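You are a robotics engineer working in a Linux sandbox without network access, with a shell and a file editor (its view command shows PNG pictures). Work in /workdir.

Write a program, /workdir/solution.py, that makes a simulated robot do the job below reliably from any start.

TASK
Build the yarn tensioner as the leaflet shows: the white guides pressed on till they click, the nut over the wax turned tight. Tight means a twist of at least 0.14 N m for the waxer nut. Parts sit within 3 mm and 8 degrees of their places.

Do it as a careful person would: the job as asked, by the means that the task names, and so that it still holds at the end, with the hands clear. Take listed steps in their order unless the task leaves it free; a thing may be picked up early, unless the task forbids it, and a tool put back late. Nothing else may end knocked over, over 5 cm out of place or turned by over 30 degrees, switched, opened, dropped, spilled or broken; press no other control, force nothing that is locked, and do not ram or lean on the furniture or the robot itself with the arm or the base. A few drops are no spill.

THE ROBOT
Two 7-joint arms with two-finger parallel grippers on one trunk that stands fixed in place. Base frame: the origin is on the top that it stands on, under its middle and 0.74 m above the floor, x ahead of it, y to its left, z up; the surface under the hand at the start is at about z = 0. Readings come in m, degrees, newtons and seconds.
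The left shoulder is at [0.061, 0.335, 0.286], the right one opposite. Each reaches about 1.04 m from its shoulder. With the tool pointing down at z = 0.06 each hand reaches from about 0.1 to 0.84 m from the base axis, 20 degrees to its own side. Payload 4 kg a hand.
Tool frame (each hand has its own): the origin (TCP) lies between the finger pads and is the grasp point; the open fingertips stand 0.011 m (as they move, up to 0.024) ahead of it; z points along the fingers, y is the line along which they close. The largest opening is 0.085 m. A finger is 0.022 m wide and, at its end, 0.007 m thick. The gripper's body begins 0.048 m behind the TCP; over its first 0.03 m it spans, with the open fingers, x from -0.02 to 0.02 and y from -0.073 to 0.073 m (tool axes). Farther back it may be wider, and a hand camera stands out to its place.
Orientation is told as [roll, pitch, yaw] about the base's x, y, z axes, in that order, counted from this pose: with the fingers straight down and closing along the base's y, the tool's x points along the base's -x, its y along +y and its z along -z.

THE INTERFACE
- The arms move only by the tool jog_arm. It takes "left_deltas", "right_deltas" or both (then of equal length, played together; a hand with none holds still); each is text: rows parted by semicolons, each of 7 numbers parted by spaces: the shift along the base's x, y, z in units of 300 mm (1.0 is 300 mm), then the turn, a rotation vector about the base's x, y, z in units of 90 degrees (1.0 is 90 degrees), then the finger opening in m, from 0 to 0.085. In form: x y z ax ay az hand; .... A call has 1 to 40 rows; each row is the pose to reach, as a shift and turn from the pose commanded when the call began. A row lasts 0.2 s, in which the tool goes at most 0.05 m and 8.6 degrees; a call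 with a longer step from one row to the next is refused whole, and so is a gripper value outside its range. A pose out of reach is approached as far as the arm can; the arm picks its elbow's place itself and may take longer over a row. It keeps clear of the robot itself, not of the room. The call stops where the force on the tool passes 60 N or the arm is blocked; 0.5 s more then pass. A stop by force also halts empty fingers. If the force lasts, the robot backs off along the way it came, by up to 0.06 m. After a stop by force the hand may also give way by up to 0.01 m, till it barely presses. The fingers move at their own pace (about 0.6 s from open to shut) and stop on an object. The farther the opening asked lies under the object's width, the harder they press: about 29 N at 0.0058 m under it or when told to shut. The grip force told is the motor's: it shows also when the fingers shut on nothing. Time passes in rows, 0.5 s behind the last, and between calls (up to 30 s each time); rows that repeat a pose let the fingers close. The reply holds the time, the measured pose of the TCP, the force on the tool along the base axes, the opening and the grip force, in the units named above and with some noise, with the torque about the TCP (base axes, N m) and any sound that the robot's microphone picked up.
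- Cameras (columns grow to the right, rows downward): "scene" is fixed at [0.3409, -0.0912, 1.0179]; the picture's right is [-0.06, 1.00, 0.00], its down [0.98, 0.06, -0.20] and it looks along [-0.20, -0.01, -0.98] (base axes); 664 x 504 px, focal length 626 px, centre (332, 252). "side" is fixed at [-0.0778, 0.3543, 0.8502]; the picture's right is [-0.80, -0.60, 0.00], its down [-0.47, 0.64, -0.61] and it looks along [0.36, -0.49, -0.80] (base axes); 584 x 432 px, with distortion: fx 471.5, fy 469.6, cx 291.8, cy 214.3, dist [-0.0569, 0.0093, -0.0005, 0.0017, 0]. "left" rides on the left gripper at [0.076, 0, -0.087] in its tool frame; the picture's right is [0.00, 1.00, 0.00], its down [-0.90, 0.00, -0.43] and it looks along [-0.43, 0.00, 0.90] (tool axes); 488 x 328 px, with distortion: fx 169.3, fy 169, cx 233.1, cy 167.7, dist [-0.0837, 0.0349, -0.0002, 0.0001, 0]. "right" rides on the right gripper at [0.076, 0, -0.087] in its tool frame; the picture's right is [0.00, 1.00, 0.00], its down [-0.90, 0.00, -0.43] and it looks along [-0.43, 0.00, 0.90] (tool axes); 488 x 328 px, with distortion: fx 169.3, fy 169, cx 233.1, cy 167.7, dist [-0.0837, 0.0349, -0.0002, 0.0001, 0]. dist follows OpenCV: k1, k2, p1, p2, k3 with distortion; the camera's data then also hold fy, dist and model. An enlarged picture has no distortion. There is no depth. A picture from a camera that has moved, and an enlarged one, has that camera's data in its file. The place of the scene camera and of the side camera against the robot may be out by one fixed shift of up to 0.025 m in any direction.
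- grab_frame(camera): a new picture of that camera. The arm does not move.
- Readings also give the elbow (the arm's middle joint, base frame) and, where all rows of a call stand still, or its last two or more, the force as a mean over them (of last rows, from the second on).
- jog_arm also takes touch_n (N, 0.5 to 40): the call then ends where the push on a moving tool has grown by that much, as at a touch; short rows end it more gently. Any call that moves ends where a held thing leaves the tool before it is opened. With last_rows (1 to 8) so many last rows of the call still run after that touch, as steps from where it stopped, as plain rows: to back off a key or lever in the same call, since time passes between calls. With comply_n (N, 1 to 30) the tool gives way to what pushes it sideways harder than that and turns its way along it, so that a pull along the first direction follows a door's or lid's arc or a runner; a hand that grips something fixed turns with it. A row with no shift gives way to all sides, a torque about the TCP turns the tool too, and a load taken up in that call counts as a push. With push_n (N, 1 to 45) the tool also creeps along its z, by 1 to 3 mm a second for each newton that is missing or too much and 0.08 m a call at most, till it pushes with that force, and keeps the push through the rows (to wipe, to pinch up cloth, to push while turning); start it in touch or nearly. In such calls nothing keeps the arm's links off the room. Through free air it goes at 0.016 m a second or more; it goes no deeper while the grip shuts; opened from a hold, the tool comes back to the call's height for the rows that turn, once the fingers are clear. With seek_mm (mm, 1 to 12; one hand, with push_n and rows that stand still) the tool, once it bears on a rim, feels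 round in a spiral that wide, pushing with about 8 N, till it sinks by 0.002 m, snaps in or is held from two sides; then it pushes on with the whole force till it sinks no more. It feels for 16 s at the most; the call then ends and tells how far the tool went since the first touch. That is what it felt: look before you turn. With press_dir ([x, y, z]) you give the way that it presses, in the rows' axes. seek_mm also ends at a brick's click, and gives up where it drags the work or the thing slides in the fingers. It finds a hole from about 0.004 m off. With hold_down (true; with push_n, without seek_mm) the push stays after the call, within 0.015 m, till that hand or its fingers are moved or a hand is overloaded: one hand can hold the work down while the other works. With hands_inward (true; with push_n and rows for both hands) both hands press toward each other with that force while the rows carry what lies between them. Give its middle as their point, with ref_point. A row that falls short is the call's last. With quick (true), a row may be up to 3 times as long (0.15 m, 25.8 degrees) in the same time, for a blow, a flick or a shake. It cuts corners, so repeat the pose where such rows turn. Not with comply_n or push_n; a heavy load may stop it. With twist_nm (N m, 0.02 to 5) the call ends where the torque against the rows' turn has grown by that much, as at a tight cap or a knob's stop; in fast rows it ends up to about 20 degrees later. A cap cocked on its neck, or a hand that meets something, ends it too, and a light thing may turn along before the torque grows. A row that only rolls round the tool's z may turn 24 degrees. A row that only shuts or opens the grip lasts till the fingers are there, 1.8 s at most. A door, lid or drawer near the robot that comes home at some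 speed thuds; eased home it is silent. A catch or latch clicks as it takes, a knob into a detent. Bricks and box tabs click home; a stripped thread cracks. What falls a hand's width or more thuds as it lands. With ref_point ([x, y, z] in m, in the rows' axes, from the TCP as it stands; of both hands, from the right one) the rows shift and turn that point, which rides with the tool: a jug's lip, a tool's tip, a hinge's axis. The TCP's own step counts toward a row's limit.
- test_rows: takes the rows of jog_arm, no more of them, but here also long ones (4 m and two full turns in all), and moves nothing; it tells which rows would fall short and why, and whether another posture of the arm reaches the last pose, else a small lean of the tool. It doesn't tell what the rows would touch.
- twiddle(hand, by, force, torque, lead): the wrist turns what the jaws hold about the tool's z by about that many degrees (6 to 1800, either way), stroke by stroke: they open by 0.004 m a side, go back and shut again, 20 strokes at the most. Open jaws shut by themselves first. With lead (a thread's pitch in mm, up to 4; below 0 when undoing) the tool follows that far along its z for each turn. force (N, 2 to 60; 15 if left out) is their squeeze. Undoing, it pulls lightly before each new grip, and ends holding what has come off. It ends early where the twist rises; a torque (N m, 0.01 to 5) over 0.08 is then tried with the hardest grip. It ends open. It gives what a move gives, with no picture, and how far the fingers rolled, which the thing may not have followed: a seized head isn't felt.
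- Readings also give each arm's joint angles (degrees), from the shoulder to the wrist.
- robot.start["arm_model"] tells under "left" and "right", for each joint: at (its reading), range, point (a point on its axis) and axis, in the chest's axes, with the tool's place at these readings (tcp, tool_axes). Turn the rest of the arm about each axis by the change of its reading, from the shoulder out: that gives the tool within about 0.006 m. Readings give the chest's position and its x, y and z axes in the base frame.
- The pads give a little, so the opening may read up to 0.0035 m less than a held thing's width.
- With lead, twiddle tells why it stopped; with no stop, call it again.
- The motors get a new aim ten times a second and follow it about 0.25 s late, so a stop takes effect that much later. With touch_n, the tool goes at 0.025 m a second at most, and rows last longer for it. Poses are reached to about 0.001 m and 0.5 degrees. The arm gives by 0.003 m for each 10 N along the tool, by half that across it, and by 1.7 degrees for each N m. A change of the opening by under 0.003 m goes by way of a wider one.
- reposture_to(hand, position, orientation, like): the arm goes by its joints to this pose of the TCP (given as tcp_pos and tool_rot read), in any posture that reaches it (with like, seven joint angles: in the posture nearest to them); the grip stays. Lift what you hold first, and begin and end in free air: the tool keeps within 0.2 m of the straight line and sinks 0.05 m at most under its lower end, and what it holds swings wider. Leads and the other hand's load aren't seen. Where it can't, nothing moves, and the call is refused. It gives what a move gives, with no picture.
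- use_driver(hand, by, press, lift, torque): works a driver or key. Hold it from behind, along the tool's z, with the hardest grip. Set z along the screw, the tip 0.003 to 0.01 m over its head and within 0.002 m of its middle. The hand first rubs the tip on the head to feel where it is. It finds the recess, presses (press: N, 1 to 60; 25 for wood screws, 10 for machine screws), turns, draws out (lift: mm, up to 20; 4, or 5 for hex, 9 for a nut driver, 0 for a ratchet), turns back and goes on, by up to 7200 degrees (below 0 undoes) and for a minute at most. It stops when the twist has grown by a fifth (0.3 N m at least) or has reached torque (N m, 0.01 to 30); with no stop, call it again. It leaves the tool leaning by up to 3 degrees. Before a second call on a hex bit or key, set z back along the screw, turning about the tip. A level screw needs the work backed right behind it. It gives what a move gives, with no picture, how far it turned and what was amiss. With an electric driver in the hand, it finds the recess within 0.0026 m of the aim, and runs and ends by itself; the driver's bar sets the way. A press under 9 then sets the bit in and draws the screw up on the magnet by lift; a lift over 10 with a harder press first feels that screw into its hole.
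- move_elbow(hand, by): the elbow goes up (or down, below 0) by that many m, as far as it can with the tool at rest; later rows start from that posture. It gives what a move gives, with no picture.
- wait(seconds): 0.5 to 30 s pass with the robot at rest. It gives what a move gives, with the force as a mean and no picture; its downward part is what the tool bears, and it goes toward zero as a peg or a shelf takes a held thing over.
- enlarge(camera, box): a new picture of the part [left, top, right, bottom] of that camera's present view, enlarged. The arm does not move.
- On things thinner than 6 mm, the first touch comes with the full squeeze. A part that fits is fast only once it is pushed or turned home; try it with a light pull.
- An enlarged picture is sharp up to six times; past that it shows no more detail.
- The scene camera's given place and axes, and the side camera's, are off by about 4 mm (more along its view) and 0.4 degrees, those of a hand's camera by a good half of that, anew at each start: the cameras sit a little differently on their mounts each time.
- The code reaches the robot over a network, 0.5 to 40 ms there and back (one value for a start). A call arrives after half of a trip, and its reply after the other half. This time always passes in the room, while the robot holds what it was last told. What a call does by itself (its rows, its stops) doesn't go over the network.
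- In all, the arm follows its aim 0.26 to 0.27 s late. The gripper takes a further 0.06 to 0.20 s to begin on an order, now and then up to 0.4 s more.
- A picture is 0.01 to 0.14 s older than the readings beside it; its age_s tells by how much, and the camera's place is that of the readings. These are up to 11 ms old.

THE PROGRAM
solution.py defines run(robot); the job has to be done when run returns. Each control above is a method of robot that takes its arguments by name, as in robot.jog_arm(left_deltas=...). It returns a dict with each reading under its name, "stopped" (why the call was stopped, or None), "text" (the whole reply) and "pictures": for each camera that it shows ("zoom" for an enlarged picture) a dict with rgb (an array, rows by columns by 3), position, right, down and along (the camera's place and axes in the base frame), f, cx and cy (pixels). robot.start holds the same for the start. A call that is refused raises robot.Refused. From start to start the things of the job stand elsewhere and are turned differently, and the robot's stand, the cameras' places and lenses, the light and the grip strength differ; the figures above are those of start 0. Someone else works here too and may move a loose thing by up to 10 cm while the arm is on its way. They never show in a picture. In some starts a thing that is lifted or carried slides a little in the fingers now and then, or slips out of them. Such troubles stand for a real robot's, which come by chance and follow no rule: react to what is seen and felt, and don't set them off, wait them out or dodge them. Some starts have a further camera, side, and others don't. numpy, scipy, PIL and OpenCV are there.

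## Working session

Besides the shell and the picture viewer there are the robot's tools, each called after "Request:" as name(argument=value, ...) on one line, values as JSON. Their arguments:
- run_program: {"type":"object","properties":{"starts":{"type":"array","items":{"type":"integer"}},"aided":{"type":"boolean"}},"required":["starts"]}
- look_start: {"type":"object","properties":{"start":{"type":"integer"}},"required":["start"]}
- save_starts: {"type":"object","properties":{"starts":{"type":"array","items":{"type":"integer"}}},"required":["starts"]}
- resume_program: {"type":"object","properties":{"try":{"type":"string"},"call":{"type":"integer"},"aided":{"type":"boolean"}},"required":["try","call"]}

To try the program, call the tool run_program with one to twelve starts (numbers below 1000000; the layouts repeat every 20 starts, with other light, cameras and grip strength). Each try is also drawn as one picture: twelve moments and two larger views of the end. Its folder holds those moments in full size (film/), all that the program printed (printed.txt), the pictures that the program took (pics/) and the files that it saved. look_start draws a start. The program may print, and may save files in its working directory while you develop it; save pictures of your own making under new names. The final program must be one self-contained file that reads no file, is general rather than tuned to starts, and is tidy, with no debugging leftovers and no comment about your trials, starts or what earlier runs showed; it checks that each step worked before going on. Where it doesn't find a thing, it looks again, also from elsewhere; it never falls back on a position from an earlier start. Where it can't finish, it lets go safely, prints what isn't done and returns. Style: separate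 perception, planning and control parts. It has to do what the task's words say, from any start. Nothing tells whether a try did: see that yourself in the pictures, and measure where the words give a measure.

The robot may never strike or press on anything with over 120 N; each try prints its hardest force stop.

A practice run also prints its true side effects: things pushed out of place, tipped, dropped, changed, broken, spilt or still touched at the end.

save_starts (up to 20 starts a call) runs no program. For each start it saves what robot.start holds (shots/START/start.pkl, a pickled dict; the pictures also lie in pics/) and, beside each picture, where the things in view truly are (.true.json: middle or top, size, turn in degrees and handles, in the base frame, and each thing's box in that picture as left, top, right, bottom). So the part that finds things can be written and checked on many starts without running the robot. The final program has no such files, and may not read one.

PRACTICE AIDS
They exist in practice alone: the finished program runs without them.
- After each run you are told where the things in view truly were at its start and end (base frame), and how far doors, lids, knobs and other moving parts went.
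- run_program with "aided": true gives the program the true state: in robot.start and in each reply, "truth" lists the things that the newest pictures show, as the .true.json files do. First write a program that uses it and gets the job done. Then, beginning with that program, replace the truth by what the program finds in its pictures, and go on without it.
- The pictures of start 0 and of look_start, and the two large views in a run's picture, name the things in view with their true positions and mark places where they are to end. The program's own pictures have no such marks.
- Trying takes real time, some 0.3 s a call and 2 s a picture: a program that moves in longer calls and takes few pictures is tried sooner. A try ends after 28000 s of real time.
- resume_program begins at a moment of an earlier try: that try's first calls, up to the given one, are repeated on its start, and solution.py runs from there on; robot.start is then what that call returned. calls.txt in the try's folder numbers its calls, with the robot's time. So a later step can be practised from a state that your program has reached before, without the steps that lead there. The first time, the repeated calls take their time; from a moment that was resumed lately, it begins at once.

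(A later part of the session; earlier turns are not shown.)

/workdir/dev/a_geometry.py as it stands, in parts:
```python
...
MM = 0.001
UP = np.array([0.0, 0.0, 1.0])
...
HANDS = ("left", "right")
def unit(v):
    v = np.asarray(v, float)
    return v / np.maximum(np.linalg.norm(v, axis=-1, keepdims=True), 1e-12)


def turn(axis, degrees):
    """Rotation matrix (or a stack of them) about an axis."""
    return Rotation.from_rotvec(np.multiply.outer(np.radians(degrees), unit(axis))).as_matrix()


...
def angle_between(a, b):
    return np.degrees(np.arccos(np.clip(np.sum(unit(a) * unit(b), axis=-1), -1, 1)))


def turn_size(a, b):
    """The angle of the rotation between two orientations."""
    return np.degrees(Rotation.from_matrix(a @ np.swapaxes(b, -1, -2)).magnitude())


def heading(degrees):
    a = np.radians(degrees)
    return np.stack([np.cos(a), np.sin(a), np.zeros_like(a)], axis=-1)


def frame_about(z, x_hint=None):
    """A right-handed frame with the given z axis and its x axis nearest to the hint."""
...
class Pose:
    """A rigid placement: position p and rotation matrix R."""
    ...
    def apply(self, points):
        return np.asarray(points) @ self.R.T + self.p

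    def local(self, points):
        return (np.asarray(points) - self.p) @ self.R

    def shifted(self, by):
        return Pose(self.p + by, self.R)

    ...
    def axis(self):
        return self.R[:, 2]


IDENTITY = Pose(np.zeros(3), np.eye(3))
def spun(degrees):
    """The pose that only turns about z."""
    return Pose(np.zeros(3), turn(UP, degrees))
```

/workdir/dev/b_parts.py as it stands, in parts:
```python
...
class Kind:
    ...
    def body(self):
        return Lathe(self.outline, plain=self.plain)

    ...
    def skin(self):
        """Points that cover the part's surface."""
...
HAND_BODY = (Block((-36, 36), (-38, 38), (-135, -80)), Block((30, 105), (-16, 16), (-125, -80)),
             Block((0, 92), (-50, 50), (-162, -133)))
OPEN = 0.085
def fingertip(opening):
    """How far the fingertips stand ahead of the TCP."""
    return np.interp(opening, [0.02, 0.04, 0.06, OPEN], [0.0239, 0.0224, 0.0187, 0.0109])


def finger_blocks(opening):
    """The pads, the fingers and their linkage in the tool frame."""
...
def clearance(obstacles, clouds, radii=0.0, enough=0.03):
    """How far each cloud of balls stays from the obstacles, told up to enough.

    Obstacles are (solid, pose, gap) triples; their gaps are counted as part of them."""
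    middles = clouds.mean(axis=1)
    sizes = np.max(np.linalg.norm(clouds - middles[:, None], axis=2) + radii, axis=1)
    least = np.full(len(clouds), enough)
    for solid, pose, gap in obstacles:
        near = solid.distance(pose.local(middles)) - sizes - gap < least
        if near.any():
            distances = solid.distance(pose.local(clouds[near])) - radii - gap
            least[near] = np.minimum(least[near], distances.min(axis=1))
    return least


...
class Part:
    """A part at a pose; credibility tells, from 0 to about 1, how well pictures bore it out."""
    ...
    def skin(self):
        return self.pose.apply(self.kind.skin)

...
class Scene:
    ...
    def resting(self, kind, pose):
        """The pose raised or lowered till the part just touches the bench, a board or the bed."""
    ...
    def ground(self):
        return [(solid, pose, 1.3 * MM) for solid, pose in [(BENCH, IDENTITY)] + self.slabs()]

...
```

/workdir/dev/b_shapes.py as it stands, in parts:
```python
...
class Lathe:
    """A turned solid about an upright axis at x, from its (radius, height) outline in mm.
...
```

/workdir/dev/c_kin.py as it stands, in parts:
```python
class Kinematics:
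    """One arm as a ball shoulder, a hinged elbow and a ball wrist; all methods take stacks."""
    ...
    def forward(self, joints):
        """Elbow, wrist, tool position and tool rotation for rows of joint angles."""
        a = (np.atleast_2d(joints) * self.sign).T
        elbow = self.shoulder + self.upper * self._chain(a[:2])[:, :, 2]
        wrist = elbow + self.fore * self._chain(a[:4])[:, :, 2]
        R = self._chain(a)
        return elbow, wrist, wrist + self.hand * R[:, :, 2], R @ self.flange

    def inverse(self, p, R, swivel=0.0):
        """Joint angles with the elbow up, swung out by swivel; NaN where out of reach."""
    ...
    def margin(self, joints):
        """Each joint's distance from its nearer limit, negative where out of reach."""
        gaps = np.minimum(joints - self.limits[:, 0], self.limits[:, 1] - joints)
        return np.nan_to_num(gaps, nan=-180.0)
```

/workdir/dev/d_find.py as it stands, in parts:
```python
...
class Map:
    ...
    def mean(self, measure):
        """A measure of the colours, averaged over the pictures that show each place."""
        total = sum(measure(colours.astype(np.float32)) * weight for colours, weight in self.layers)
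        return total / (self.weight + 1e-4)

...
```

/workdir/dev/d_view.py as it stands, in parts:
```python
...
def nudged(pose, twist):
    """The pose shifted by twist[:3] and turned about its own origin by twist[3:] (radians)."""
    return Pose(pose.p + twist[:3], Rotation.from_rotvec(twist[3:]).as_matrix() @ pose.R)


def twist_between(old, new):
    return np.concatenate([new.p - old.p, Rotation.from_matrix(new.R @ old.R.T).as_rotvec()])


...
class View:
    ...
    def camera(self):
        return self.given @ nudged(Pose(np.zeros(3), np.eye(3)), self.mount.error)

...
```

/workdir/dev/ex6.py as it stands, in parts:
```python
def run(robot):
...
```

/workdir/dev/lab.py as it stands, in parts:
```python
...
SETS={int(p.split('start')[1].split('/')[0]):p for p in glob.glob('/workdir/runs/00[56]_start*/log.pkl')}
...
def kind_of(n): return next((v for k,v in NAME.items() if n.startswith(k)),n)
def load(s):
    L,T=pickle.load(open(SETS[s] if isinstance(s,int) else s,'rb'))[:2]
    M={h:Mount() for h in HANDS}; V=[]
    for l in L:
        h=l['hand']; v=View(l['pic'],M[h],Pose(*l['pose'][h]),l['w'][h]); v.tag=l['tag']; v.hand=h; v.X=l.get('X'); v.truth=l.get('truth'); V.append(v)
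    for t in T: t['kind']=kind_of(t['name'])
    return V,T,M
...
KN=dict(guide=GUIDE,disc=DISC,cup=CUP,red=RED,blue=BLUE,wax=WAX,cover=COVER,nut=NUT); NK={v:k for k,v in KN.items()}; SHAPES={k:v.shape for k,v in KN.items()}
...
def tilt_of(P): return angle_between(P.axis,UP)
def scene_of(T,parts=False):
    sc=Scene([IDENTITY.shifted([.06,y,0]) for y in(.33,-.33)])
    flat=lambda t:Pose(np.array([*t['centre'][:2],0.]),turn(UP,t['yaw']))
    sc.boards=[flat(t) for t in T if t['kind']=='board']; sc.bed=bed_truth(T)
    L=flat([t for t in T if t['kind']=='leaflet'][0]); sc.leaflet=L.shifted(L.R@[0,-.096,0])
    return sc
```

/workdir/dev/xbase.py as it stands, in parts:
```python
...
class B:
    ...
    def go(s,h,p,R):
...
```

```bash
cd /workdir/dev; cat > e_plan.py <<'E'


def facing(yaw, lean=0.0):
    """The tool pointing down with its camera toward yaw; lean lifts the camera's side."""
    return turn(UP, yaw) @ turn([0, 1, 0], -lean) @ np.diag([1.0, -1.0, -1.0])


def between(start, goal, step):
    """Poses on the straight way to goal, at most step apart, without start."""
    twist = twist_between(start, goal)
    count = int(max(1, np.ceil(np.linalg.norm(twist[:3]) / step - 1e-6),
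                    np.ceil(np.degrees(np.linalg.norm(twist[3:])) / ROW_TURN)))
    return [nudged(start, twist * (i + 1) / count) for i in range(count)]


@dataclass(frozen=True, eq=False)
class Hold:
    """A way to hold a part: the tool's pose in the part's frame, closing along the part's y."""
    tool: Pose
    pitch: float
    cost: float


@lru_cache(maxsize=None)
def holds(kind):
    """The ways in which the pads can hold a kind of part across its width, best first."""
    low, high = np.array(kind.band) * MM
    band, tip, found = np.outer(np.linspace(low, high, 61), UP), fingertip(kind.width), {}
    for pitch, anchor, inset, aside in product(
            PITCHES, {(low + high) / 2, high - 4.5 * MM}, (1.5, 2.2, 2.9, 4, 6, 9, 13), (0, 5)):
        R = facing(0, pitch)
        tool = Pose(anchor * UP - R @ [-np.sign(pitch) * aside * MM, 0, tip - inset * MM], R)
        x, _, z = tool.local(band).T
        covered = np.mean((np.abs(x) < 10.5 * MM) & (z < tip) & (z > tip - 37 * MM)) * (high - low)
        if covered > 5.4 * MM:
            cost = (16 * MM / min(covered, 22 * MM) + abs(pitch) / 20 + 0.3 * (pitch < 0)
                    + 0.02 * inset + 0.04 * aside)
            found.setdefault((pitch, *np.round(tool.p / MM * 1.5)), Hold(tool, pitch, cost))
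    return sorted(found.values(), key=lambda hold: hold.cost)


@lru_cache(maxsize=None)
def hand_skin(opening):
    """Points on the fingers and on the rest of the hand, in the tool frame."""
    blocks = finger_blocks(opening)
    return (np.concatenate([block.skin(5.6 * MM) for block in blocks[:4]]),
            np.concatenate([block.skin(12 * MM) for block in (*blocks[4:], *HAND_BODY)]))


def approach(tool):
    """The direction from which the hand comes to a grasp."""
    return unit(UP - tool.axis)


@dataclass
class Transfer:
    """One hand's way to take a part and put it elsewhere.

    grasp is the tool's pose in the part's frame; goal is the tool's pose as the part is let go."""
    hand: str
    part: Part
    grasp: Pose
    goal: Pose
    cost: float


class Planner:
    """Finds poses and routes for one arm that keep clear of the scene and of the parked arm."""

    def __init__(self, kinematics, other, scene):
        self.kinematics, self.scene = kinematics, scene
        self.park = self.parking(kinematics)
        rest = self.parking(other)
        elbow, wrist, _, _ = (a[0] for a in other.forward(other.inverse(rest.p, rest.R)))
        self.neighbour = [(block, rest, 15 * MM) for block in (*finger_blocks(OPEN), *HAND_BODY)]
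        for a, b in ((other.shoulder, elbow), (elbow, wrist), (wrist, rest.p - 0.13 * rest.axis)):
            length = np.linalg.norm(b - a) / MM
            self.neighbour.append((Lathe([(0, -45), (50, -45), (50, length + 45), (0, length + 45)]),
                                   Pose(a, frame_about(b - a)), 15 * MM))

    @staticmethod
    def parking(kinematics):
        return Pose(np.array([0.24, kinematics.shoulder[1], 0.44]), facing(0))

    def joints(self, tools):
        return self.kinematics.inverse([tool.p for tool in tools], [tool.R for tool in tools])

    def strain(self, tools):
        """How awkward each tool pose is for the arm; infinite where it is out of reach."""
        margins = self.kinematics.margin(self.joints(tools))
        strain = np.maximum(1 - margins / EASY_MARGINS, 0).sum(axis=1)
        return np.where(np.all(margins > LEAST_MARGINS, axis=1), strain, np.inf)

    def room_for(self, tools, opening, obstacles, load=None):
        """The clearance of the arm, its hand and its load at each tool pose."""
        elbow, wrist, p, R = self.kinematics.forward(self.joints(tools))
        obstacles, (fingers, body) = obstacles + self.neighbour, hand_skin(round(opening, 3))
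        clouds = [(fingers, 0.0), (body, 3 * MM)]
        clouds += [(load.skin[::2], 0.0)] if load else []
        gaps = [clearance(obstacles, p[:, None] + cloud @ np.swapaxes(R, 1, 2), radius)
                for cloud, radius in clouds]
        upper = np.broadcast_to(self.kinematics.shoulder, elbow.shape) * 0.6 + elbow * 0.4
        links = np.concatenate([np.linspace(a, b, 10, axis=1) for a, b in (
            (upper, elbow), (elbow, wrist), (wrist, p - 0.17 * R[:, :, 2]))], axis=1)
        return np.min(gaps + [clearance(obstacles, links, 45 * MM)], axis=0)

    def _best(self, tools, costs, ways, obstacles, limit=np.inf):
        """The index and cost of the cheapest tool pose whose ways are all free, or None.

        ways gives the (poses, opening) pairs that have to be free for a tool pose."""
        costs = costs + self.strain(tools)
        for i in np.argsort(costs):
            if costs[i] >= limit:
                break
            least = np.inf
            for poses, opening in ways(tools[i]):
                if least > 0:
                    reachable = np.isfinite(self.strain(poses)).all()
                    least = min(least, self.room_for(poses, opening, obstacles).min()
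                                if reachable else -1.0)
            if least > 0:
                return i, costs[i]
        return None

    def take(self, part, grasps, limit=np.inf):
        """The best of these grasps (tool poses in the part's frame), as (index, cost) or None."""
        pose = self.scene.resting(part.kind, part.pose)
        pose = pose if abs(pose.p[2] - part.pose.p[2]) < 4.5 * MM else part.pose
        tools, width = [pose @ grasp for grasp in grasps], part.kind.width
        axes = np.array([tool.R[2, 1:] for tool in tools])
        costs = 2.5 * (1 + axes[:, 1]) + 1.5 * np.abs(axes[:, 0])
        tips = hand_skin(round(width, 3))[0]
        costs[[tool.apply(tips)[:, 2].min() < 1.3 * MM for tool in tools]] = np.inf

        def ways(tool):
            yield [tool, tool.shifted(UP * LIFT)], width
            yield [tool.shifted(approach(tool) * back) for back in (0, 0.01, 0.025, HOVER)], (
                width + GRASP_PLAY)

        return self._best(tools, costs, ways, self.scene.obstacles(but=part), limit)

    def put(self, kind, tools, rise, limit=np.inf):
        """The best of these tool poses for letting a part go, as (index, cost) or None.

        The hand comes straight down from rise above, and leaves the same way."""
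        def ways(tool):
            yield [tool], kind.width
            yield [tool.shifted(UP * up) for up in (0, 0.015, 0.04, rise)], kind.width + LET_GO_PLAY

        return self._best(tools, np.zeros(len(tools)), ways, self.scene.obstacles(), limit)

    def stroke(self, seat, held):
        """The tool pose from which the nut can be turned farthest, with that angle, or None."""
        yaws = np.arange(0, -360, -YAW_STEP)
        tools = [self.scene.bed @ seat.pose @ spun(yaw) @ held.inverse() for yaw in yaws]
        raised = [tool.shifted(UP * (seat.travel + HOVER)) for tool in tools]
        strain = self.strain(tools) + self.strain(raised)
        free = np.flatnonzero(np.isfinite(strain))
        if len(free):
            gaps = self.room_for([tools[i] for i in free], NUT.width + LET_GO_PLAY,
                                 self.scene.obstacles())
            strain[free[gaps < 1 * MM]] = np.inf
        runs = [(np.roll(strain, -i)[:steps + 1].mean() + 12 / steps, i, steps)
                for i in range(len(tools)) for steps in range(3, 11)]
        cost, i, steps = min(runs)
        return (tools[i], steps * YAW_STEP, cost) if np.isfinite(cost) else None

    def fitting(self, seat, held):
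        """The tool pose that sets a held part (in the tool frame) in its seat, and its cost."""
        if seat.kind is NUT:
            stroke = self.stroke(seat, held)
            return stroke and (stroke[0], stroke[2])
        yaws = np.arange(0, 360, 90 if seat.kind is WAX else YAW_STEP)
        for drop in (0.0,) if seat.kind is GUIDE else (0.6 * MM, 2.5 * MM):
            tools = [(self.scene.bed @ seat.pose @ spun(yaw) @ held.inverse()).shifted(UP * drop)
                     for yaw in yaws]
            best = self.put(seat.kind, tools, seat.travel + SIGHTING)
            if best:
                return tools[best[0]], best[1] + 150 * drop
        return None

    def setting_down(self, kind, held, spot, tilt):
        """The tool pose that sets a held part down at a spot, at a tilt, and its cost."""
        level = Pose(held.p, frame_about(held.axis, np.cross([0, 1, 0], held.axis)))
        tools = []
        for lean in {tilt, -tilt}:
            rest = self.scene.resting(kind, Pose(spot, turn([0, 1, 0], lean)))
            tools += [Pose(rest.p, turn(UP, yaw) @ rest.R) @ level.inverse()
                      for yaw in np.arange(0, 360, 2 * YAW_STEP)]
        best = self.put(kind, tools, HOVER)
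        return best and (tools[best[0]], best[1])

    def transfer(self, hand, part, placing, limit=np.inf):
        """The cheapest way to take a part and let it go as placing(held pose) finds, or None."""
        kind, best = part.kind, None
        ways_up = [part.pose]
        if kind.reversible and part.pose.axis[2] < 0.5:
            ways_up.append(part.pose @ Pose(np.zeros(3), turn([1, 0, 0], 180)))
        for pose in ways_up:
            level = np.cross(UP, pose.axis) if abs(pose.axis[2]) < 0.995 else pose.R[:, 1]
            first = np.degrees(np.arctan2(-level @ pose.R[:, 0], level @ pose.R[:, 1]))
            spins = [spun(first + spin) for spin in np.arange(0, 360, YAW_STEP)]
            for hold in holds(kind):
                grasps = [part.pose.inverse() @ pose @ spin @ hold.tool for spin in spins]
                while grasps and hold.cost < limit:
                    taken = self.take(part, grasps, limit - hold.cost)
                    if not taken:
                        break
                    grasp = grasps.pop(taken[0])
                    placed = placing((part.pose @ grasp).inverse() @ pose if kind is WAX
                                     else hold.tool.inverse())
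                    if placed and hold.cost + taken[1] + placed[1] < limit:
                        limit = hold.cost + taken[1] + placed[1]
                        best = Transfer(hand, part, grasp, placed[0], limit)
                    if placed or kind is not WAX or len(grasps) < len(spins) - 5:
                        break
        return best

    def viewpoint(self, camera, point, distance, start, wish):
        """The tool pose that best aims the camera (given in the tool frame) at a point.

        wish tells how much it costs to look from each direction. Returns (pose, cost) or None."""
        tools = [Pose(point - R @ (camera.p + distance * camera.axis), R)
                 for yaw, lean in product(range(0, 360, 20), (-30, -15, 0, 15, 30, 50, 70))
                 for R in [facing(yaw, lean)]]
        costs = wish(-np.array([tool.R @ camera.axis for tool in tools]))
        costs += np.nan_to_num(np.abs(self.joints(tools) - self.joints([start])).max(axis=1)) / 300

        def ways(tool):
            yield [tool, tool.shifted(-UP * 0.012)], OPEN

        best = self._best(tools, costs, ways, self.scene.obstacles())
        return best and (tools[best[0]], best[1])

    def route(self, start, goal, opening, load=None):
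        """Tool poses, a row apart, on a free way between two poses; None if there is none."""
        obstacles = self.scene.obstacles()
        ends = self.room_for([start, goal], opening, obstacles, load)
        outward = np.sign(self.kinematics.shoulder[1])
        detours = [Pose(np.array([0.33, outward * y, 0.3]), facing(0)) for y in (0.3, 0.1)]
        for detour, height in product([[]] + [[pose] for pose in detours],
                                      (0.0, 0.1, 0.14, 0.2, 0.27, 0.34)):
            above = [pose.shifted(UP * max(height - pose.p[2], 0)) for pose in (start, goal)]
            stops = self.joints([start, above[0], *detour, above[1], goal])
            if np.isnan(stops).any():
                continue
            path = [pose for a, b in zip(stops, stops[1:])
                    for pose in self._leg(a, b, CARRY_STEP if load else TRAVEL_STEP)]
            if self._is_free([start] + path, ends, opening, obstacles, load):
                return path
        return None

    def _leg(self, start, goal, step):
        """Tool poses along the straight way between two sets of joint angles, then a pause."""
        _, _, p, R = self.kinematics.forward(np.linspace(start, goal, 60))
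        rows = np.maximum(np.linalg.norm(np.diff(p, axis=0), axis=1) / step,
                          turn_size(R[1:], R[:-1]) / ROW_TURN)
        rows = np.concatenate([[0], np.cumsum(rows)])
        marks = np.linspace(0, rows[-1], int(np.ceil(rows[-1] - 1e-3)) + 1)[1:]
        shares = np.interp(marks, rows, np.linspace(0, 1, 60))
        if not len(shares):
            return []
        _, _, p, R = self.kinematics.forward(start + np.outer([*shares, 1.0], goal - start))
        return [Pose(*pair) for pair in zip(p, R)]

    def _is_free(self, path, ends, opening, obstacles, load):
        """Whether a path keeps its distance; near its ends, as much as they have is enough."""
        poses = path[:1] + [pose for a, b in zip(path, path[1:])
                            for pose in (nudged(a, twist_between(a, b) / 2), b)]
        if np.isnan(self.joints(poses)).any():
            return False
        steps = [np.linalg.norm(twist_between(a, b) * [1, 1, 1, 0.1, 0.1, 0.1])
                 for a, b in zip(poses, poses[1:])]
        gone = np.concatenate([[0], np.cumsum(steps)])
        wanted = np.minimum(ends[0] + 0.12 * gone, ends[1] + 0.12 * (gone[-1] - gone))
        wanted = np.minimum(wanted, ROUTE_GAP) - 1.5 * MM
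        return all((self.room_for(poses[i::4], opening, obstacles, load) > wanted[i::4]).all()
                   for i in range(min(4, len(poses))))


def free_spots(scene, near):
    """Level places with room for a part, within reach of both arms, nearest to a point first."""
    spots = np.array([[x, y, 0.0] for x, y in product(np.arange(0.2, 0.5, 0.025),
                                                      np.arange(-0.3, 0.31, 0.025))])
    things = [item for item in scene.obstacles() if item[0] not in (BENCH, BOARD)]
    room = clearance(things, spots[:, None] + UP * 0.012, enough=0.08)
    for board in scene.boards:
        edge = np.abs(board.local(spots)[:, :2]) - BOARD.half[:2]
        room[np.abs(edge.max(axis=1)) < 0.035] = 0
    costs = np.linalg.norm((spots - near)[:, :2], axis=1) + 5 * (0.08 - room) + np.abs(spots[:, 1])
    chosen = []
    for i in np.argsort(costs):
        if room[i] > 0.04 and all(np.linalg.norm(spots[i] - spot) > 0.07 for spot in chosen):
            chosen.append(spots[i])
    return chosen[:5]


def cheapest_transfer(planners, part, placing, active):
    """The cheapest transfer of either arm; changing from the active arm costs a little."""
    best, limit = None, np.inf
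    for hand in sorted(HANDS, key=lambda name: name != active):
        planner, extra = planners[hand], 0.0 if hand == active else 0.3
        memory = {}

        def remembered(held):
            key = tuple(np.round(np.concatenate([held.p, held.R.ravel()]), 4))
            if key not in memory:
                memory[key] = placing(planner, held)
            return memory[key]

        found = planner.transfer(hand, part, remembered, limit - extra)
        if found:
            best, limit = found, found.cost + extra
    return best


def plan_fitting(planners, part, seat, active):
    """A transfer that takes the part straight to its seat, or None."""
    return cheapest_transfer(planners, part, lambda planner, held: planner.fitting(seat, held),
                             active)


def plan_relay(planners, part, seat, active):
    """A transfer that sets the part down nearer to upright, where it can be taken again."""
    scene = planners[active].scene
    spots = free_spots(scene, (part.pose.p + (scene.bed @ seat.pose).p) / 2)
    for tilt, spot in product((0, 50, 90), spots):
        if tilt > angle_between(part.pose.axis, UP) - 20 and tilt:
            break
        found = cheapest_transfer(
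            planners, part, lambda planner, held: planner.setting_down(part.kind, held, spot, tilt),
            active)
        if found:
            return found
    return None
E
python - <<'E'
s=open('/workdir/dev/c_kin.py').read()
if 'Planning' not in s:
    s='''

# ======================================================================================
# Planning
# ======================================================================================

ROW_TURN, TRAVEL_STEP, CARRY_STEP = 7.5, 0.04, 0.025
YAW_STEP = 15
PITCHES = (0, 15, -15, 30, -30, 45, -45, 60, -60, 75, 90, 105, 120, -120)
GRASP_PLAY, LET_GO_PLAY = 16 * MM, 10 * MM
HOVER, LIFT, SIGHTING = 0.055, 0.05, 0.04
ROUTE_GAP = 14 * MM
LEAST_MARGINS = np.array([10, 5, 10, 2, 10, 4, 25])
EASY_MARGINS = np.array([30, 25, 30, 10, 30, 20, 70])

'''+s
    open('/workdir/dev/c_kin.py','w').write(s)
E
cd /workdir; cat > tmp/t19.py <<'E'
import os; os.environ['PARTS']='a_geometry b_shapes b_parts d_view d_find c_kin e_plan'
exec(open('/workdir/dev/lab.py').read())
import json
def truth_scene(s):
    T=json.load(open(glob.glob(f'shots/{s}/pics/*scene.true.json')[0])); T=T if isinstance(T,list) else T['things']
    if s in SETS: T=pickle.load(open(SETS[s],'rb'))[1]
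    for t in T: t['kind']=kind_of(t['name'])
    sc=scene_of(T)
    for t in T:
        if t['kind'] not in KN: continue
        k=KN[t['kind']]; c=np.array(t['centre'])
        if t['tilt']==0: P=Pose(c,turn(UP,t['yaw']))
        else:
            Ps=[Pose(c,frame_about(turn(UP,a)@turn([0,1,0],t['tilt'])@UP)) for a in range(0,360,10)]
            P=min(Ps,key=lambda P:abs(sc.resting(k,P).p[2]-c[2]))
            if t['tilt']==90: P=Pose(c,frame_about(heading(t['yaw']+AZ)))
        sc.loose.append(Part(k,P))
    st=pickle.load(open(f'shots/{s}/start.pkl','rb'))
    K={h:Kinematics(st['arm_model'][h],st['chest position']) for h in HANDS}
    return sc,{h:Planner(K[h],K[o],sc) for h,o in(HANDS,HANDS[::-1])}
AZ=0
if __name__=='__main__':
  print({NK[k]:len(holds(k)) for k in KINDS})
  for s in map(int,sys.argv[1:]):
    sc,pl=truth_scene(s); active='right'; out=[]; t0=time.time()
    for seat in STEPS:
        c=[p for p in sc.loose if p.kind is seat.kind]
        if not c: out.append('none'); sc.built.append(seat); continue
        part=min(c,key=lambda p:np.linalg.norm(p.pose.p-(sc.bed@seat.pose).p)); t1=time.time()
        tr=plan_fitting(pl,part,seat,active); tag=''
        if not tr: tr=plan_relay(pl,part,seat,active); tag='RELAY'
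        if tr:
            active=tr.hand; P=pl[active]; g=part.pose@tr.grasp; w=part.kind.width
            r1=P.route(P.park,g.shifted(approach(g)*HOVER),w+GRASP_PLAY); sc.loose.remove(part)
            r2=P.route(g.shifted(UP*LIFT),tr.goal.shifted(UP*(seat.travel+SIGHTING)),w,Part(part.kind,tr.grasp.inverse()))
            out.append(f"{tag}{NK[seat.kind]}:{active[0]} {tr.cost:.1f}"+(f" p{angle_between(tr.grasp.axis,-UP):.0f}" if angle_between(tr.grasp.axis,-UP)>1 else '')+('' if r1 else ' NOROUTE1')+('' if r2 else ' NOROUTE2')+(f' {time.time()-t1:.0f}s' if time.time()-t1>5 else ''))
        else: out.append(f'FAIL {NK[seat.kind]} {part.pose.p} {tilt_of(part.pose):.0f} {time.time()-t1:.0f}s'); sc.loose.remove(part)
        sc.built.append(seat)
    print(s,round(time.time()-t0),' | '.join(out),flush=True)
E
export OMP_NUM_THREADS=1; timeout 500 python tmp/t19.py 4 0 6
```

```text
{'guide': 377, 'disc': 187, 'cup': 189, 'red': 374, 'blue': 377, 'wax': 369, 'cover': 189, 'nut': 357}
4 52 guide:r 0.9 | guide:l 1.7 p15 NOROUTE1 NOROUTE2 6s | disc:l 2.3 | disc:l 2.3 | cup:l 2.1 | cup:l 2.1 | red:r 4.1 p15 NOROUTE1 NOROUTE2 29s | blue:r 1.3 | wax:l 1.4 | cover:l 2.3 | nut:l 3.7 p15 10s
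0 75 guide:r 0.9 | RELAYguide:l 7.0 p105 NOROUTE2 30s | disc:l 2.3 | disc:r 4.1 p15 10s | cup:r 2.5 | cup:r 2.4 | red:r 2.3 7s | blue:r 1.5 6s | wax:r 2.5 | cover:r 3.0 | nut:l 3.7 p15 17s
6 78 guide:r 1.4 | guide:r 2.7 p15 | disc:l 2.3 | disc:l 4.1 p15 12s | cup:l 2.1 | cup:l 2.1 | red:l 3.8 p15 32s | blue:l 1.3 | wax:l 2.3 p15 | cover:r 4.7 p15 12s | nut:l 3.4
```

```bash
cd /workdir; cat > tmp/t20.py <<'E'
__name__='x'; exec(open('tmp/t19.py').read())
import cProfile,pstats
sc,pl=truth_scene(4)
for p in sc.loose: print(NK[p.kind],p.pose.p,end='; ')
sc.built=list(STEPS[:6]); red=[p for p in sc.loose if p.kind is RED][0]
cProfile.run("tr=plan_fitting(pl,red,STEPS[6],'left')",'tmp/prof')
pstats.Stats('tmp/prof').sort_stats('cumtime').print_stats(14)
print(tr.hand,tr.cost,(red.pose@tr.grasp).p,(red.pose@tr.grasp).R, pl[tr.hand].joints([red.pose@tr.grasp]))
E
python tmp/t20.py | cut -c1-400 | grep -v '^$'
```

```text
disc [0.59 0.28 0.01]; cup [0.47 0.37 0.01]; red [0.25 0.31 0.01]; disc [0.46 0.   0.01]; cup [0.21 0.03 0.01]; blue [ 0.4  -0.04  0.01]; wax [ 0.22 -0.12  0.01]; cover [ 0.42 -0.22  0.01]; guide [ 0.24 -0.37  0.03]; guide [ 0.43 -0.09  0.02]; nut [ 0.32 -0.29  0.02]; Mon Dec 21 20:35:23 2026    tmp/prof
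         9846492 function calls in 54.830 seconds
   Ordered by: cumulative time
   List reduced from 217 to 14 due to restriction <14>
   ncalls  tottime  percall  cumtime  percall filename:lineno(function)
        1    0.000    0.000   55.055   55.055 {built-in method builtins.exec}
        1    0.000    0.000   55.055   55.055 <string>:1(<module>)
        1    0.000    0.000   55.055   55.055 e_plan:317(plan_fitting)
        1    0.000    0.000   55.055   55.055 e_plan:298(cheapest_transfer)
        2    0.099    0.049   55.055   27.527 e_plan:193(transfer)
      690    0.096    0.000   52.639    0.076 e_plan:107(_best)
     3061    0.553    0.000   46.176    0.015 e_plan:94(room_for)
       83    0.003    0.000   41.219    0.497 e_plan:305(remembered)
       83    0.002    0.000   41.214    0.497 e_plan:319(<lambda>)
       83    0.052    0.001   41.212    0.497 e_plan:168(fitting)
      166    0.003    0.000   40.625    0.245 e_plan:142(put)
     9183    5.752    0.001   37.490    0.004 b_parts:171(clearance)
      524    0.088    0.000   12.821    0.024 e_plan:125(take)
   357108   11.928    0.000   11.928    0.000 b_shapes:59(distance)
right 4.149685557847039 [0.25 0.32 0.03] [[-0.01  0.97  0.24]
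 [ 0.99  0.05 -0.16]
 [-0.16  0.23 -0.96]] [[80.8  72.98  0.   31.48 15.31 82.72  8.12]]
```

```bash
cd /workdir; python - <<'E'
s=open('dev/e_plan.py').read()
i=s.index('    def __init__(self, kinematics, other, scene):'); j=s.index('    def joints(self')
s=s[:i]+'''    def __init__(self, kinematics, scene):
        self.kinematics, self.scene, self.neighbour = kinematics, scene, []
        outward = np.sign(kinematics.shoulder[1]) * np.arange(75, -16, -15)
        poses = [Pose(kinematics.shoulder * [1, 1, 0] + 0.2 * heading(way) + 0.44 * UP, facing(way))
                 for way in outward]
        self.park = poses[np.argmax(self.room_for(poses, OPEN, scene.room()))]

    def parked_body(self):
        """The arm at its parking place, as obstacles for the other one."""
        elbow, wrist, _, _ = (row[0] for row in self.kinematics.forward(self.joints([self.park])))
        solids = [(block, self.park) for block in (*finger_blocks(OPEN), *HAND_BODY)]
        for a, b in ((self.kinematics.shoulder, elbow), (elbow, wrist), (wrist, self.park.p)):
            end = np.linalg.norm(b - a) / MM + (45 if b is not self.park.p else -130)
            solids.append((Lathe([(0, -45), (50, -45), (50, end), (0, end)]),
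                           Pose(a, frame_about(b - a))))
        return [(solid, pose, 15 * MM) for solid, pose in solids]

'''+s[j:]
i=s.index('        clouds = [(fingers, 0.0)'); j=s.index('    def take(self')
s=s[:i]+'''        upper = self.kinematics.shoulder * 0.6 + elbow * 0.4
        links = np.concatenate([np.linspace(a, b, 10, axis=1) for a, b in (
            (upper, elbow), (elbow, wrist), (wrist, p - 0.17 * R[:, :, 2]))], axis=1)
        least = clearance(obstacles, links, 45 * MM)
        for cloud, radius in [(fingers, 0.0), (body, 3 * MM)] + (
                [(load.skin[::2], 0.0)] if load else []):
            least = clearance(obstacles, p[:, None] + cloud @ np.swapaxes(R, 1, 2), radius, least)
        return least

    def _best(self, tools, costs, ways, obstacles, limit=np.inf):
        """The index and cost of the cheapest tool pose whose ways are all free, or None.

        Each way is a function that gives a pose for a tool pose, and the opening there."""
        costs = costs + self.strain(tools)
        order = [i for i in np.argsort(costs) if costs[i] < limit]
        for batch in np.split(np.array(order, int), [2, 8, 24]):
            for way, opening in ways:
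                if len(batch):
                    batch = batch[np.isfinite(self.strain([way(tools[i]) for i in batch]))]
                if len(batch):
                    batch = batch[self.room_for([way(tools[i]) for i in batch], opening,
                                                obstacles) > 0]
            if len(batch):
                return batch[0], costs[batch[0]]
        return None

'''+s[j:]
s=s.replace('''
        def ways(tool):
            yield [tool, tool.shifted(UP * LIFT)], width
            yield [tool.shifted(approach(tool) * back) for back in (0, 0.01, 0.025, HOVER)], (
                width + GRASP_PLAY)

        return self._best''','''        ways = [(above(0), width), (above(LIFT), width)] + [
            (before(back), width + GRASP_PLAY) for back in (0, 0.012, 0.028, HOVER)]
        return self._best''')
s=s.replace('''        def ways(tool):
            yield [tool], kind.width
            yield [tool.shifted(UP * up) for up in (0, 0.015, 0.04, rise)], kind.width + LET_GO_PLAY

''','''        ways = [(above(0), kind.width)] + [(above(height), kind.width + LET_GO_PLAY)
                                           for height in (0, 0.015, 0.04, rise)]
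''')
s=s.replace('''
        def ways(tool):
            yield [tool, tool.shifted(-UP * 0.012)], OPEN

        best = self._best(tools, costs, ways, self.scene.obstacles())''','''        best = self._best(tools, costs, [(above(-0.012), OPEN), (above(0), OPEN)],
                          self.scene.obstacles())''')
s=s.replace('''def approach(tool):
    """The direction from which the hand comes to a grasp."""
    return unit(UP - tool.axis)
''','''def above(height):
    """The function that raises a tool pose."""
    return lambda tool: tool.shifted(UP * height)


def before(distance):
    """The function that draws a grasp back the way that the hand comes to it."""
    return lambda tool: tool.shifted(unit(UP - tool.axis) * distance)
''')
s=s.replace('''            above = [pose.shifted(UP * max(height - pose.p[2], 0)) for pose in (start, goal)]
            stops = self.joints([start, above[0], *detour, above[1], goal])''','''            raised = [pose.shifted(UP * max(height - pose.p[2], 0)) for pose in (start, goal)]
            stops = self.joints([start, raised[0], *detour, raised[1], goal])''')
s=s.replace('''def free_spots(''','''def planners_for(kinematics, scene):
    planners = {hand: Planner(kinematics[hand], scene) for hand in HANDS}
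    for hand, other in (HANDS, HANDS[::-1]):
        planners[hand].neighbour = planners[other].parked_body()
    return planners


def free_spots(''')
s=s.replace("PITCHES, {(low + high) / 2, high - 4.5 * MM}, (1.5, 2.2, 2.9, 4, 6, 9, 13), (0, 5)):\n","PITCHES, {(low + high) / 2, high - 4.5 * MM}, (1.5, 2.2, 2.9, 4, 6, 9, 13), (0, 5)):\n        if pitch and inset in (2.2, 6):\n            continue\n")
open('dev/e_plan.py','w').write(s)
s=open('dev/b_parts.py').read()
s=s.replace("    least = np.full(len(clouds), enough)\n","    least = np.zeros(len(clouds)) + enough\n")
open('dev/b_parts.py','w').write(s)
s=open('tmp/t19.py').read()
s=s.replace("{h:Planner(K[h],K[o],sc) for h,o in(HANDS,HANDS[::-1])}","planners_for(K,sc)").replace("g.shifted(approach(g)*HOVER)","before(HOVER)(g)")
open('tmp/t19.py','w').write(s)
E
export OMP_NUM_THREADS=1; (timeout 550 python tmp/t19.py 0 1 2 3 4 5 6 7 8 9 > tmp/o1 2>&1 & timeout 550 python tmp/t19.py 10 11 12 13 14 15 16 17 18 19 > tmp/o2 2>&1; wait); cat tmp/o1 tmp/o2
```

```text
{'guide': 273, 'disc': 137, 'cup': 137, 'red': 272, 'blue': 273, 'wax': 273, 'cover': 137, 'nut': 267}
0 51 guide:r 0.9 | RELAYguide:l 5.4 p90 NOROUTE2 32s | disc:l 2.3 | disc:r 4.1 p15 | cup:r 2.5 | cup:r 2.4 | red:r 2.3 | blue:r 1.5 | wax:r 2.5 | cover:r 3.0 | nut:l 2.8
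1 18 guide:l 2.0 p15 | guide:l 1.7 p15 | disc:l 2.3 | disc:l 2.3 | cup:l 2.1 | cup:l 2.1 | red:l 2.3 | blue:r 2.4 p15 5s | wax:r 1.4 | cover:r 2.7 | nut:r 2.8
2 55 guide:r 1.0 | RELAYguide:r 6.3 p90 26s | disc:r 2.6 | disc:r 2.3 | cup:r 2.3 | cup:r 2.1 | red:r 2.4 | blue:l 5.3 p105 NOROUTE2 16s | wax:l 1.4 | cover:r 4.1 p15 | nut:r 2.8
3 25 guide:r 0.9 | guide:l 2.0 p15 | disc:l 2.3 | disc:l 2.3 | cup:l 2.1 | cup:l 2.1 | red:l 2.3 | blue:r 1.3 | wax:l 1.4 | cover:r 2.3 | nut:l 3.8 p15 6s
4 35 guide:r 0.9 | guide:l 0.9 | disc:l 2.3 | disc:l 2.3 | cup:l 2.1 | cup:l 2.1 | red:r 4.3 p15 21s | blue:r 1.3 | wax:l 1.4 | cover:l 2.3 | nut:l 2.8
5 14 guide:r 0.9 | guide:r 0.9 | disc:r 2.3 | disc:l 2.3 | cup:r 2.1 | cup:l 2.1 | red:l 2.3 | blue:l 1.3 | wax:l 2.4 p15 | cover:r 2.3 | nut:r 3.0
6 32 guide:r 1.4 | guide:r 2.7 p15 | disc:l 2.3 | disc:l 4.1 p15 | cup:l 2.1 | cup:l 2.1 | red:l 2.3 | blue:l 1.3 | wax:l 2.3 p15 5s | cover:r 4.7 p15 | nut:l 3.4 9s
7 29 guide:r 0.9 | guide:l 0.9 6s | disc:l 2.3 | disc:l 4.2 p15 | cup:l 2.1 | cup:l 2.1 | red:l 2.6 | blue:l 2.9 p15 | wax:l 1.4 | FAIL cover [ 0.16 -0.46  0.01] 0 5s | nut:r 5.3 p30 6s
8 24 guide:r 2.5 p15 | guide:r 2.0 p15 | disc:r 4.1 p15 | disc:l 2.6 | cup:l 2.1 | cup:l 2.1 | red:r 3.6 8s | blue:r 1.3 | wax:l 1.5 | cover:r 2.3 | nut:r 4.1 p15
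9 39 guide:r 0.9 | RELAYguide:r 5.8 p90 25s | disc:r 2.3 | disc:r 2.3 | cup:r 2.1 | cup:r 2.1 | red:r 2.3 | blue:l 1.3 | wax:l 2.3 p15 | cover:l 2.3 | nut:l 3.8 p15
{'guide': 273, 'disc': 137, 'cup': 137, 'red': 272, 'blue': 273, 'wax': 273, 'cover': 137, 'nut': 267}
10 28 guide:r 3.9 p45 | guide:l 0.9 | disc:l 2.4 | disc:r 3.8 p15 | cup:r 2.1 | cup:r 4.4 p15 | red:r 4.4 p15 8s | blue:r 1.3 | wax:l 5.6 p45 6s | cover:l 2.3 | nut:l 2.8
11 18 guide:l 0.9 | guide:l 2.0 p15 | disc:l 4.1 p15 | disc:l 2.3 | cup:l 2.1 | cup:l 2.1 | red:l 2.3 | blue:l 1.3 | wax:l 1.4 | cover:l 4.7 p30 | nut:l 2.8
12 17 guide:l 0.9 | guide:l 0.9 | disc:l 2.3 | disc:r 3.4 p15 | cup:r 2.1 | cup:l 4.3 p15 | red:l 2.3 | blue:l 1.3 | wax:r 1.5 | cover:r 2.3 | nut:r 2.9
13 39 guide:r 0.9 | guide:r 3.0 p30 7s | disc:l 2.3 | disc:l 2.4 | cup:l 2.1 | cup:l 2.4 | red:l 2.3 | blue:l 1.3 | wax:l 2.3 p15 7s | cover:l 3.8 p15 | nut:r 5.3 p30 14s
14 29 guide:l 0.9 | guide:r 2.0 p15 7s | disc:r 2.3 | disc:r 2.5 | cup:r 2.1 | cup:r 2.1 | red:r 2.3 | blue:r 1.3 | wax:r 2.0 NOROUTE2 | cover:r 4.2 p15 | nut:l 2.8 6s
15 31 guide:r 1.7 p15 | guide:r 2.0 p15 | disc:r 2.3 | disc:l 3.9 p15 | cup:l 2.1 | cup:r 2.1 | red:r 2.3 | blue:r 1.3 | wax:r 1.4 | cover:r 2.3 | nut:l 3.9 13s
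16 33 guide:l 0.9 | guide:l 2.9 p30 | disc:l 2.4 | disc:l 2.4 | cup:l 2.3 | cup:l 2.1 | red:l 4.4 p15 10s | blue:r 2.4 p15 7s | wax:r 1.6 | cover:l 2.3 | nut:l 4.4 p15
17 72 RELAYguide:r 5.8 p90 28s | guide:l 3.0 p30 24s | disc:l 2.5 | disc:l 2.7 | cup:r 2.1 | FAIL cup [0.15 0.43 0.01] 0 6s | red:l 2.3 7s | blue:l 1.3 | wax:l 1.4 | cover:l 2.3 | nut:l 3.6
18 39 RELAYguide:l 7.0 p105 NOROUTE1 NOROUTE2 23s | guide:r 0.9 | disc:r 2.3 | disc:r 2.3 | cup:r 2.1 | cup:l 2.1 | red:l 2.3 | blue:l 1.3 | wax:l 1.4 | cover:l 2.3 | nut:r 2.8 6s
19 13 guide:l 1.7 p15 | guide:l 0.9 | disc:l 2.3 | disc:l 2.5 | cup:l 2.1 | cup:l 2.3 | red:l 2.3 | blue:l 1.3 | wax:l 1.4 | cover:l 2.3 | nut:l 2.8
```

```bash
cd /workdir; python - <<'E'
s=open('dev/e_plan.py').read()
i=s.index('@dataclass(frozen=True, eq=False)\nclass Hold'); j=s.index('@lru_cache(maxsize=None)\ndef hand_skin')
s=s[:i]+'''@lru_cache(maxsize=None)
def holds(kind, pitch):
    """The ways for the pads to hold a part across its width, pitched so far off its axis.

    They are (cost, tool pose in the part's frame) pairs, best first; the pads close along y."""
    low, high = np.array(kind.band) * MM
    band, tip = np.outer(np.linspace(low, high, 61), UP), fingertip(kind.width)
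    R, way, found = facing(0, pitch), np.sign(pitch) or 1.0, []
    corners = np.array([[-11 * MM, 0, tip], [11 * MM, 0, tip]]) @ R.T
    span = np.ptp(corners[:, 0])
    reaches = {span / 2, span - 4 * MM, kind.body.radius - 1.7 * MM, 6 * MM} if pitch else {span / 2}
    for reach, height in product(reaches, (1.5, 2.2, 3, 4.5, 6, 7, 8.5, 11, 15, 20)):
        tool = Pose(np.array([way * (reach - np.max(way * corners[:, 0])), 0,
                              kind.body.bottom + height * MM - corners[:, 2].min()]), R)
        x, _, z = tool.local(band).T
        covered = (np.abs(x) < 10.5 * MM) & (z < tip) & (z > tip - 37 * MM)
        length = covered.mean() * (high - low)
        if length > 5.4 * MM:
            found.append((16 * MM / min(length, 20 * MM) + 60 * abs(x[covered].mean())
                          - 5 * height * MM, tool))
    return sorted(found, key=lambda hold: hold[0])


'''+s[j:]
i=s.index('    def transfer(self'); j=s.index('    def viewpoint(')
s=s[:i]+'''    def transfer(self, hand, part, placing, limit=np.inf):
        """The cheapest way to take a part and let it go as placing(held pose) finds, or None."""
        kind, best = part.kind, None
        flips = [IDENTITY] + [Pose(np.zeros(3), turn([1, 0, 0], 180))] * (
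            kind.reversible and part.pose.axis[2] < 0.5)
        for pitch, flip in product(PITCHES, flips):
            pose, options = part.pose @ flip, holds(kind, pitch)
            slant = abs(pitch) / 20 + 0.3 * (pitch < 0)
            if not options or slant + options[0][0] >= limit:
                continue
            level = np.cross(UP, pose.axis) if abs(pose.axis[2]) < 0.995 else pose.R[:, 1]
            first = np.degrees(np.arctan2(-level @ pose.R[:, 0], level @ pose.R[:, 1]))
            spins = [flip @ spun(first + spin) for spin in np.arange(0, 360, YAW_STEP)]
            clear = options[0][1].shifted(-options[0][1].axis * 0.02)
            taken = self.take(part, [spin @ clear for spin in spins], limit - slant - options[0][0])
            if not taken or kind is not WAX and not placing(self, clear.inverse()):
                continue
            for cost, hold in options:
                found = self._transfer_by(part, spins, hold, placing, limit - slant - cost)
                if found:
                    limit = slant + cost + found[2]
                    best = Transfer(hand, part, *found[:2], limit)
                    break
        return best

    def _transfer_by(self, part, spins, hold, placing, limit):
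        """The grasp, the goal and their cost for one hold; the wax roll's spin counts for both."""
        spins = list(spins)
        for _ in range(6 if part.kind is WAX else 1):
            taken = spins and self.take(part, [spin @ hold for spin in spins], limit)
            if not taken:
                break
            spin = spins.pop(taken[0])
            placed = placing(self, hold.inverse() @ Pose(np.zeros(3), frame_about(
                UP, spin.R[0] if part.kind is WAX else [1, 0, 0])))
            if placed and taken[1] + placed[1] < limit:
                return spin @ hold, placed[0], taken[1] + placed[1]
        return None

'''+s[j:]
i=s.index('def cheapest_transfer'); j=s.index('def plan_fitting')
s=s[:i]+'''def cheapest_transfer(planners, part, placing, active):
    """The cheapest transfer of either arm; the active one keeps the job if it is nearly as good."""
    own = planners[active].transfer(active, part, placing)
    other = HANDS[1 - HANDS.index(active)]
    return planners[other].transfer(other, part, placing, own.cost - 0.3 if own else np.inf) or own


'''+s[j:]
s=s.replace('''        tips = hand_skin(round(width, 3))[0]
        costs[[tool.apply(tips)[:, 2].min() < 1.3 * MM for tool in tools]] = np.inf
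''','''        tips = np.array(list(product((-11 * MM, 11 * MM), (-width / 2, width / 2),
                                     [fingertip(width)])))
        costs[clearance(self.scene.ground(), np.array([t.apply(tips) for t in tools])) < 0] = np.inf
''')
open('dev/e_plan.py','w').write(s)
s=open('dev/c_kin.py').read()
s=s.replace("PITCHES = (0, 15, -15, 30, -30, 45, -45, 60, -60, 75, 90, 105, 120, -120)","PITCHES = (0, 12, -12, 22, -22, 32, -32, 45, -45, 60, -60, 75, 90, 105, 120, -120, 135)")
open('dev/c_kin.py','w').write(s)
s=open('tmp/t19.py').read()
s=s.replace("  print({NK[k]:len(holds(k)) for k in KINDS})\n","")
s=s.replace('''out.append(f"{tag}''','''out.append('' if tr.cost<3 and r1 and r2 and not tag else f"{tag}''').replace("' | '.join(out)","' | '.join(o for o in out if o)")
open('tmp/t19.py','w').write(s)
E
export OMP_NUM_THREADS=1; (timeout 550 python tmp/t19.py 0 1 2 3 4 5 6 7 8 9 > tmp/o1 2>&1 & timeout 550 python tmp/t19.py 10 11 12 13 14 15 16 17 18 19 > tmp/o2 2>&1; wait); cat tmp/o1 tmp/o2
```

```text
Traceback (most recent call last):
  File "/workdir/tmp/t19.py", line 29, in <module>
    tr=plan_fitting(pl,part,seat,active); tag=''
  File "e_plan", line 322, in plan_fitting
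  File "e_plan", line 315, in cheapest_transfer
  File "e_plan", line 194, in transfer
TypeError: can't multiply sequence by non-int of type 'numpy.bool'
Traceback (most recent call last):
  File "/workdir/tmp/t19.py", line 29, in <module>
    tr=plan_fitting(pl,part,seat,active); tag=''
  File "e_plan", line 322, in plan_fitting
  File "e_plan", line 315, in cheapest_transfer
  File "e_plan", line 194, in transfer
TypeError: can't multiply sequence by non-int of type 'numpy.bool'
```

```bash
cd /workdir; python - <<'E'
s=open('dev/e_plan.py').read()
s=s.replace('''        flips = [IDENTITY] + [Pose(np.zeros(3), turn([1, 0, 0], 180))] * (
            kind.reversible and part.pose.axis[2] < 0.5)
''','''        flips = [IDENTITY]
        if kind.reversible and part.pose.axis[2] < 0.5:
            flips.append(Pose(np.zeros(3), turn([1, 0, 0], 180)))
''')
open('dev/e_plan.py','w').write(s)
E
export OMP_NUM_THREADS=1; (timeout 550 python tmp/t19.py 0 1 2 3 4 5 6 7 8 9 > tmp/o1 2>&1 & timeout 550 python tmp/t19.py 10 11 12 13 14 15 16 17 18 19 > tmp/o2 2>&1; wait); cat tmp/o1 tmp/o2
```

```text
0 25 guide:l 5.6 p75 NOROUTE2 7s | disc:r 3.8 p12
1 17 
2 41 RELAYguide:r 7.3 p75 14s | disc:r 3.9 p12 | blue:l 5.8 p120 13s | cover:r 3.7 p12
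3 22 nut:l 3.4 p12 7s
4 27 red:r 4.1 p22 15s
5 20 
6 32 disc:l 4.0 p12 | cover:r 4.6 p22 | nut:l 3.2 12s
7 31 disc:l 4.2 p12 | cover:l 4.2 p22 | nut:r 4.9 p22
8 31 disc:r 3.8 p12 | red:r 3.8 p12 16s | nut:r 3.7 p12
9 39 RELAYguide:r 7.9 p75 22s | nut:l 3.4 p12 7s
10 43 guide:r 3.4 p12 7s | disc:l 4.4 p12 | cup:r 4.2 p22 | red:r 3.8 p12 16s | wax:r 4.9 p32
11 15 disc:l 3.8 p12 | cover:l 5.0 p32
12 18 disc:r 4.3 p22 | cup:l 4.6 p12
13 38 cover:l 3.4 p12 | nut:r 5.2 p22 7s
14 26 wax:r 1.7 NOROUTE2 | cover:r 4.1 p12
15 27 disc:l 4.0 p12 | nut:l 3.8 13s
16 42 guide:l 2.5 p22 NOROUTE1 NOROUTE2 5s | red:l 4.0 p12 18s | nut:l 4.1 p12
17 35 guide:l 7.3 p75 5s | cup:r 4.8 p32 | nut:l 3.5 8s
18 37 RELAYguide:l 7.1 p105 NOROUTE1 NOROUTE2 15s
19 10 
```

```bash
cd /workdir; cat > tmp/t20.py <<'E'
__name__='x'; exec(open('tmp/t19.py').read())
def why(P,tool,opening,obs):
    q=P.joints([tool])[0]
    if not np.isfinite(P.strain([tool])[0]): return f'IK {q.round()}'
    nb=P.neighbour; P.neighbour=[]; g=[(P.room_for([tool],opening,[o])[0],i) for i,o in enumerate(obs+nb)]; P.neighbour=nb
    d,i=min(g); o=(obs+nb)[i]; return f'{d*1e3:.1f} {type(o[0]).__name__}#{i} {o[1].p}'
if len(sys.argv)>1:
  sc,pl=truth_scene(int(sys.argv[1]))
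  part=[p for p in sc.loose if tilt_of(p.pose)>80][0]; print(part.pose.p,part.pose.axis)
  for h in HANDS:
   P=pl[h]
   for pitch in (45,-45,60,-60,75):
    pose=part.pose; level=np.cross(UP,pose.axis); first=np.degrees(np.arctan2(-level @ pose.R[:, 0], level @ pose.R[:, 1]))
    spins=[spun(first+a) for a in range(0,360,15)]; H=holds(part.kind,pitch)
    tk=[P.take(part,[s@g for s in spins]) for c,g in H]; pt=[P.fitting(STEPS[0],g.inverse()) for c,g in H]
    print(h,pitch,len(H),''.join('T' if t else '.' for t in tk),''.join('P' if t else '.' for t in pt))
    g=H[-1][1]
    t=min([pose@s@g for s in spins],key=lambda t:t.axis[2]); print('     ',why(P,t,.034,sc.obstacles(but=part)))
E
python tmp/t20.py 9;python tmp/t20.py 2
```

```text
[ 0.47 -0.33  0.01] [ 0.26 -0.97  0.  ]
left 45 37 ..................................... .....................................
      IK [nan nan nan nan nan nan nan]
left -45 37 ..................................... PPPPPPPPPPPPPPPPPPPPPPPPPPPPPPPPPPPPP
      IK [nan nan nan nan nan nan nan]
left 60 38 ...................................... ......................................
      IK [nan nan nan nan nan nan nan]
left -60 38 ...................................... ................P....P............PPPP
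      IK [nan nan nan nan nan nan nan]
left 75 37 ..................................... .....................................
      IK [nan nan nan nan nan nan nan]
right 45 37 ..................................... PPPPPPPPPPPPPPPPPPPPPPPPPPPPPPPPPPPPP
      -1.6 Block#11 [ 0.31 -0.31  0.  ]
right -45 37 ..................................... PPPPPPPPPPPPPPPPPPPPPPPPPPPPPPPPPPPPP
      IK [-27.  58.  -0.  90. -34.  70. 155.]
right 60 38 ...................................... P....P..P....P..PP.P.P.....PP.....PPPP
      -2.4 Block#11 [ 0.31 -0.31  0.  ]
right -60 38 ...................................... ................P....P............PPPP
      -2.4 Block#11 [ 0.31 -0.31  0.  ]
right 75 37 .............................TTTTTTTT .....................................
      -1.8 Block#11 [ 0.31 -0.31  0.  ]
[0.44 0.22 0.01] [-0.37 -0.93  0.  ]
left 45 29 ............................. PPPPPPPPPPPPPPPPPPPPPPPPPPPPP
      -4.0 Block#11 [0.29 0.24 0.  ]
left -45 29 ............................. PPPPPPPPPPPPPPPPPPPPPPPPPPPPP
      IK [  49.   53.   -0.  107.   49.   57. -158.]
left 60 28 ............................ PPPPPPPPPPPPPPPPPPPPPPPPPPPP
      -0.8 Block#11 [0.29 0.24 0.  ]
left -60 28 ............................ ..........P.........P..P...P
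      -0.8 Block#11 [0.29 0.24 0.  ]
left 75 25 ...............T.TTT.T.TT .P.P..P.P.P.P.PP.PPPPP.PP
      -0.1 Block#11 [0.29 0.24 0.  ]
right 45 29 ............................. .............................
      IK [ 48.  53.   0. 108.  32. -28. 166.]
right -45 29 ............................. PPPPPPPPPPPPPPPPPPPPPPPPPPPPP
      -4.0 Block#11 [0.29 0.24 0.  ]
right 60 28 ............................ ............................
      -0.8 Block#11 [0.29 0.24 0.  ]
right -60 28 ............................ ..........P.........P..P...P
      -0.8 Block#11 [0.29 0.24 0.  ]
right 75 25 ...............T.TTT.T.TT .........................
      IK [  53.   54.   -0.   75.   -6.   36. -160.]
```

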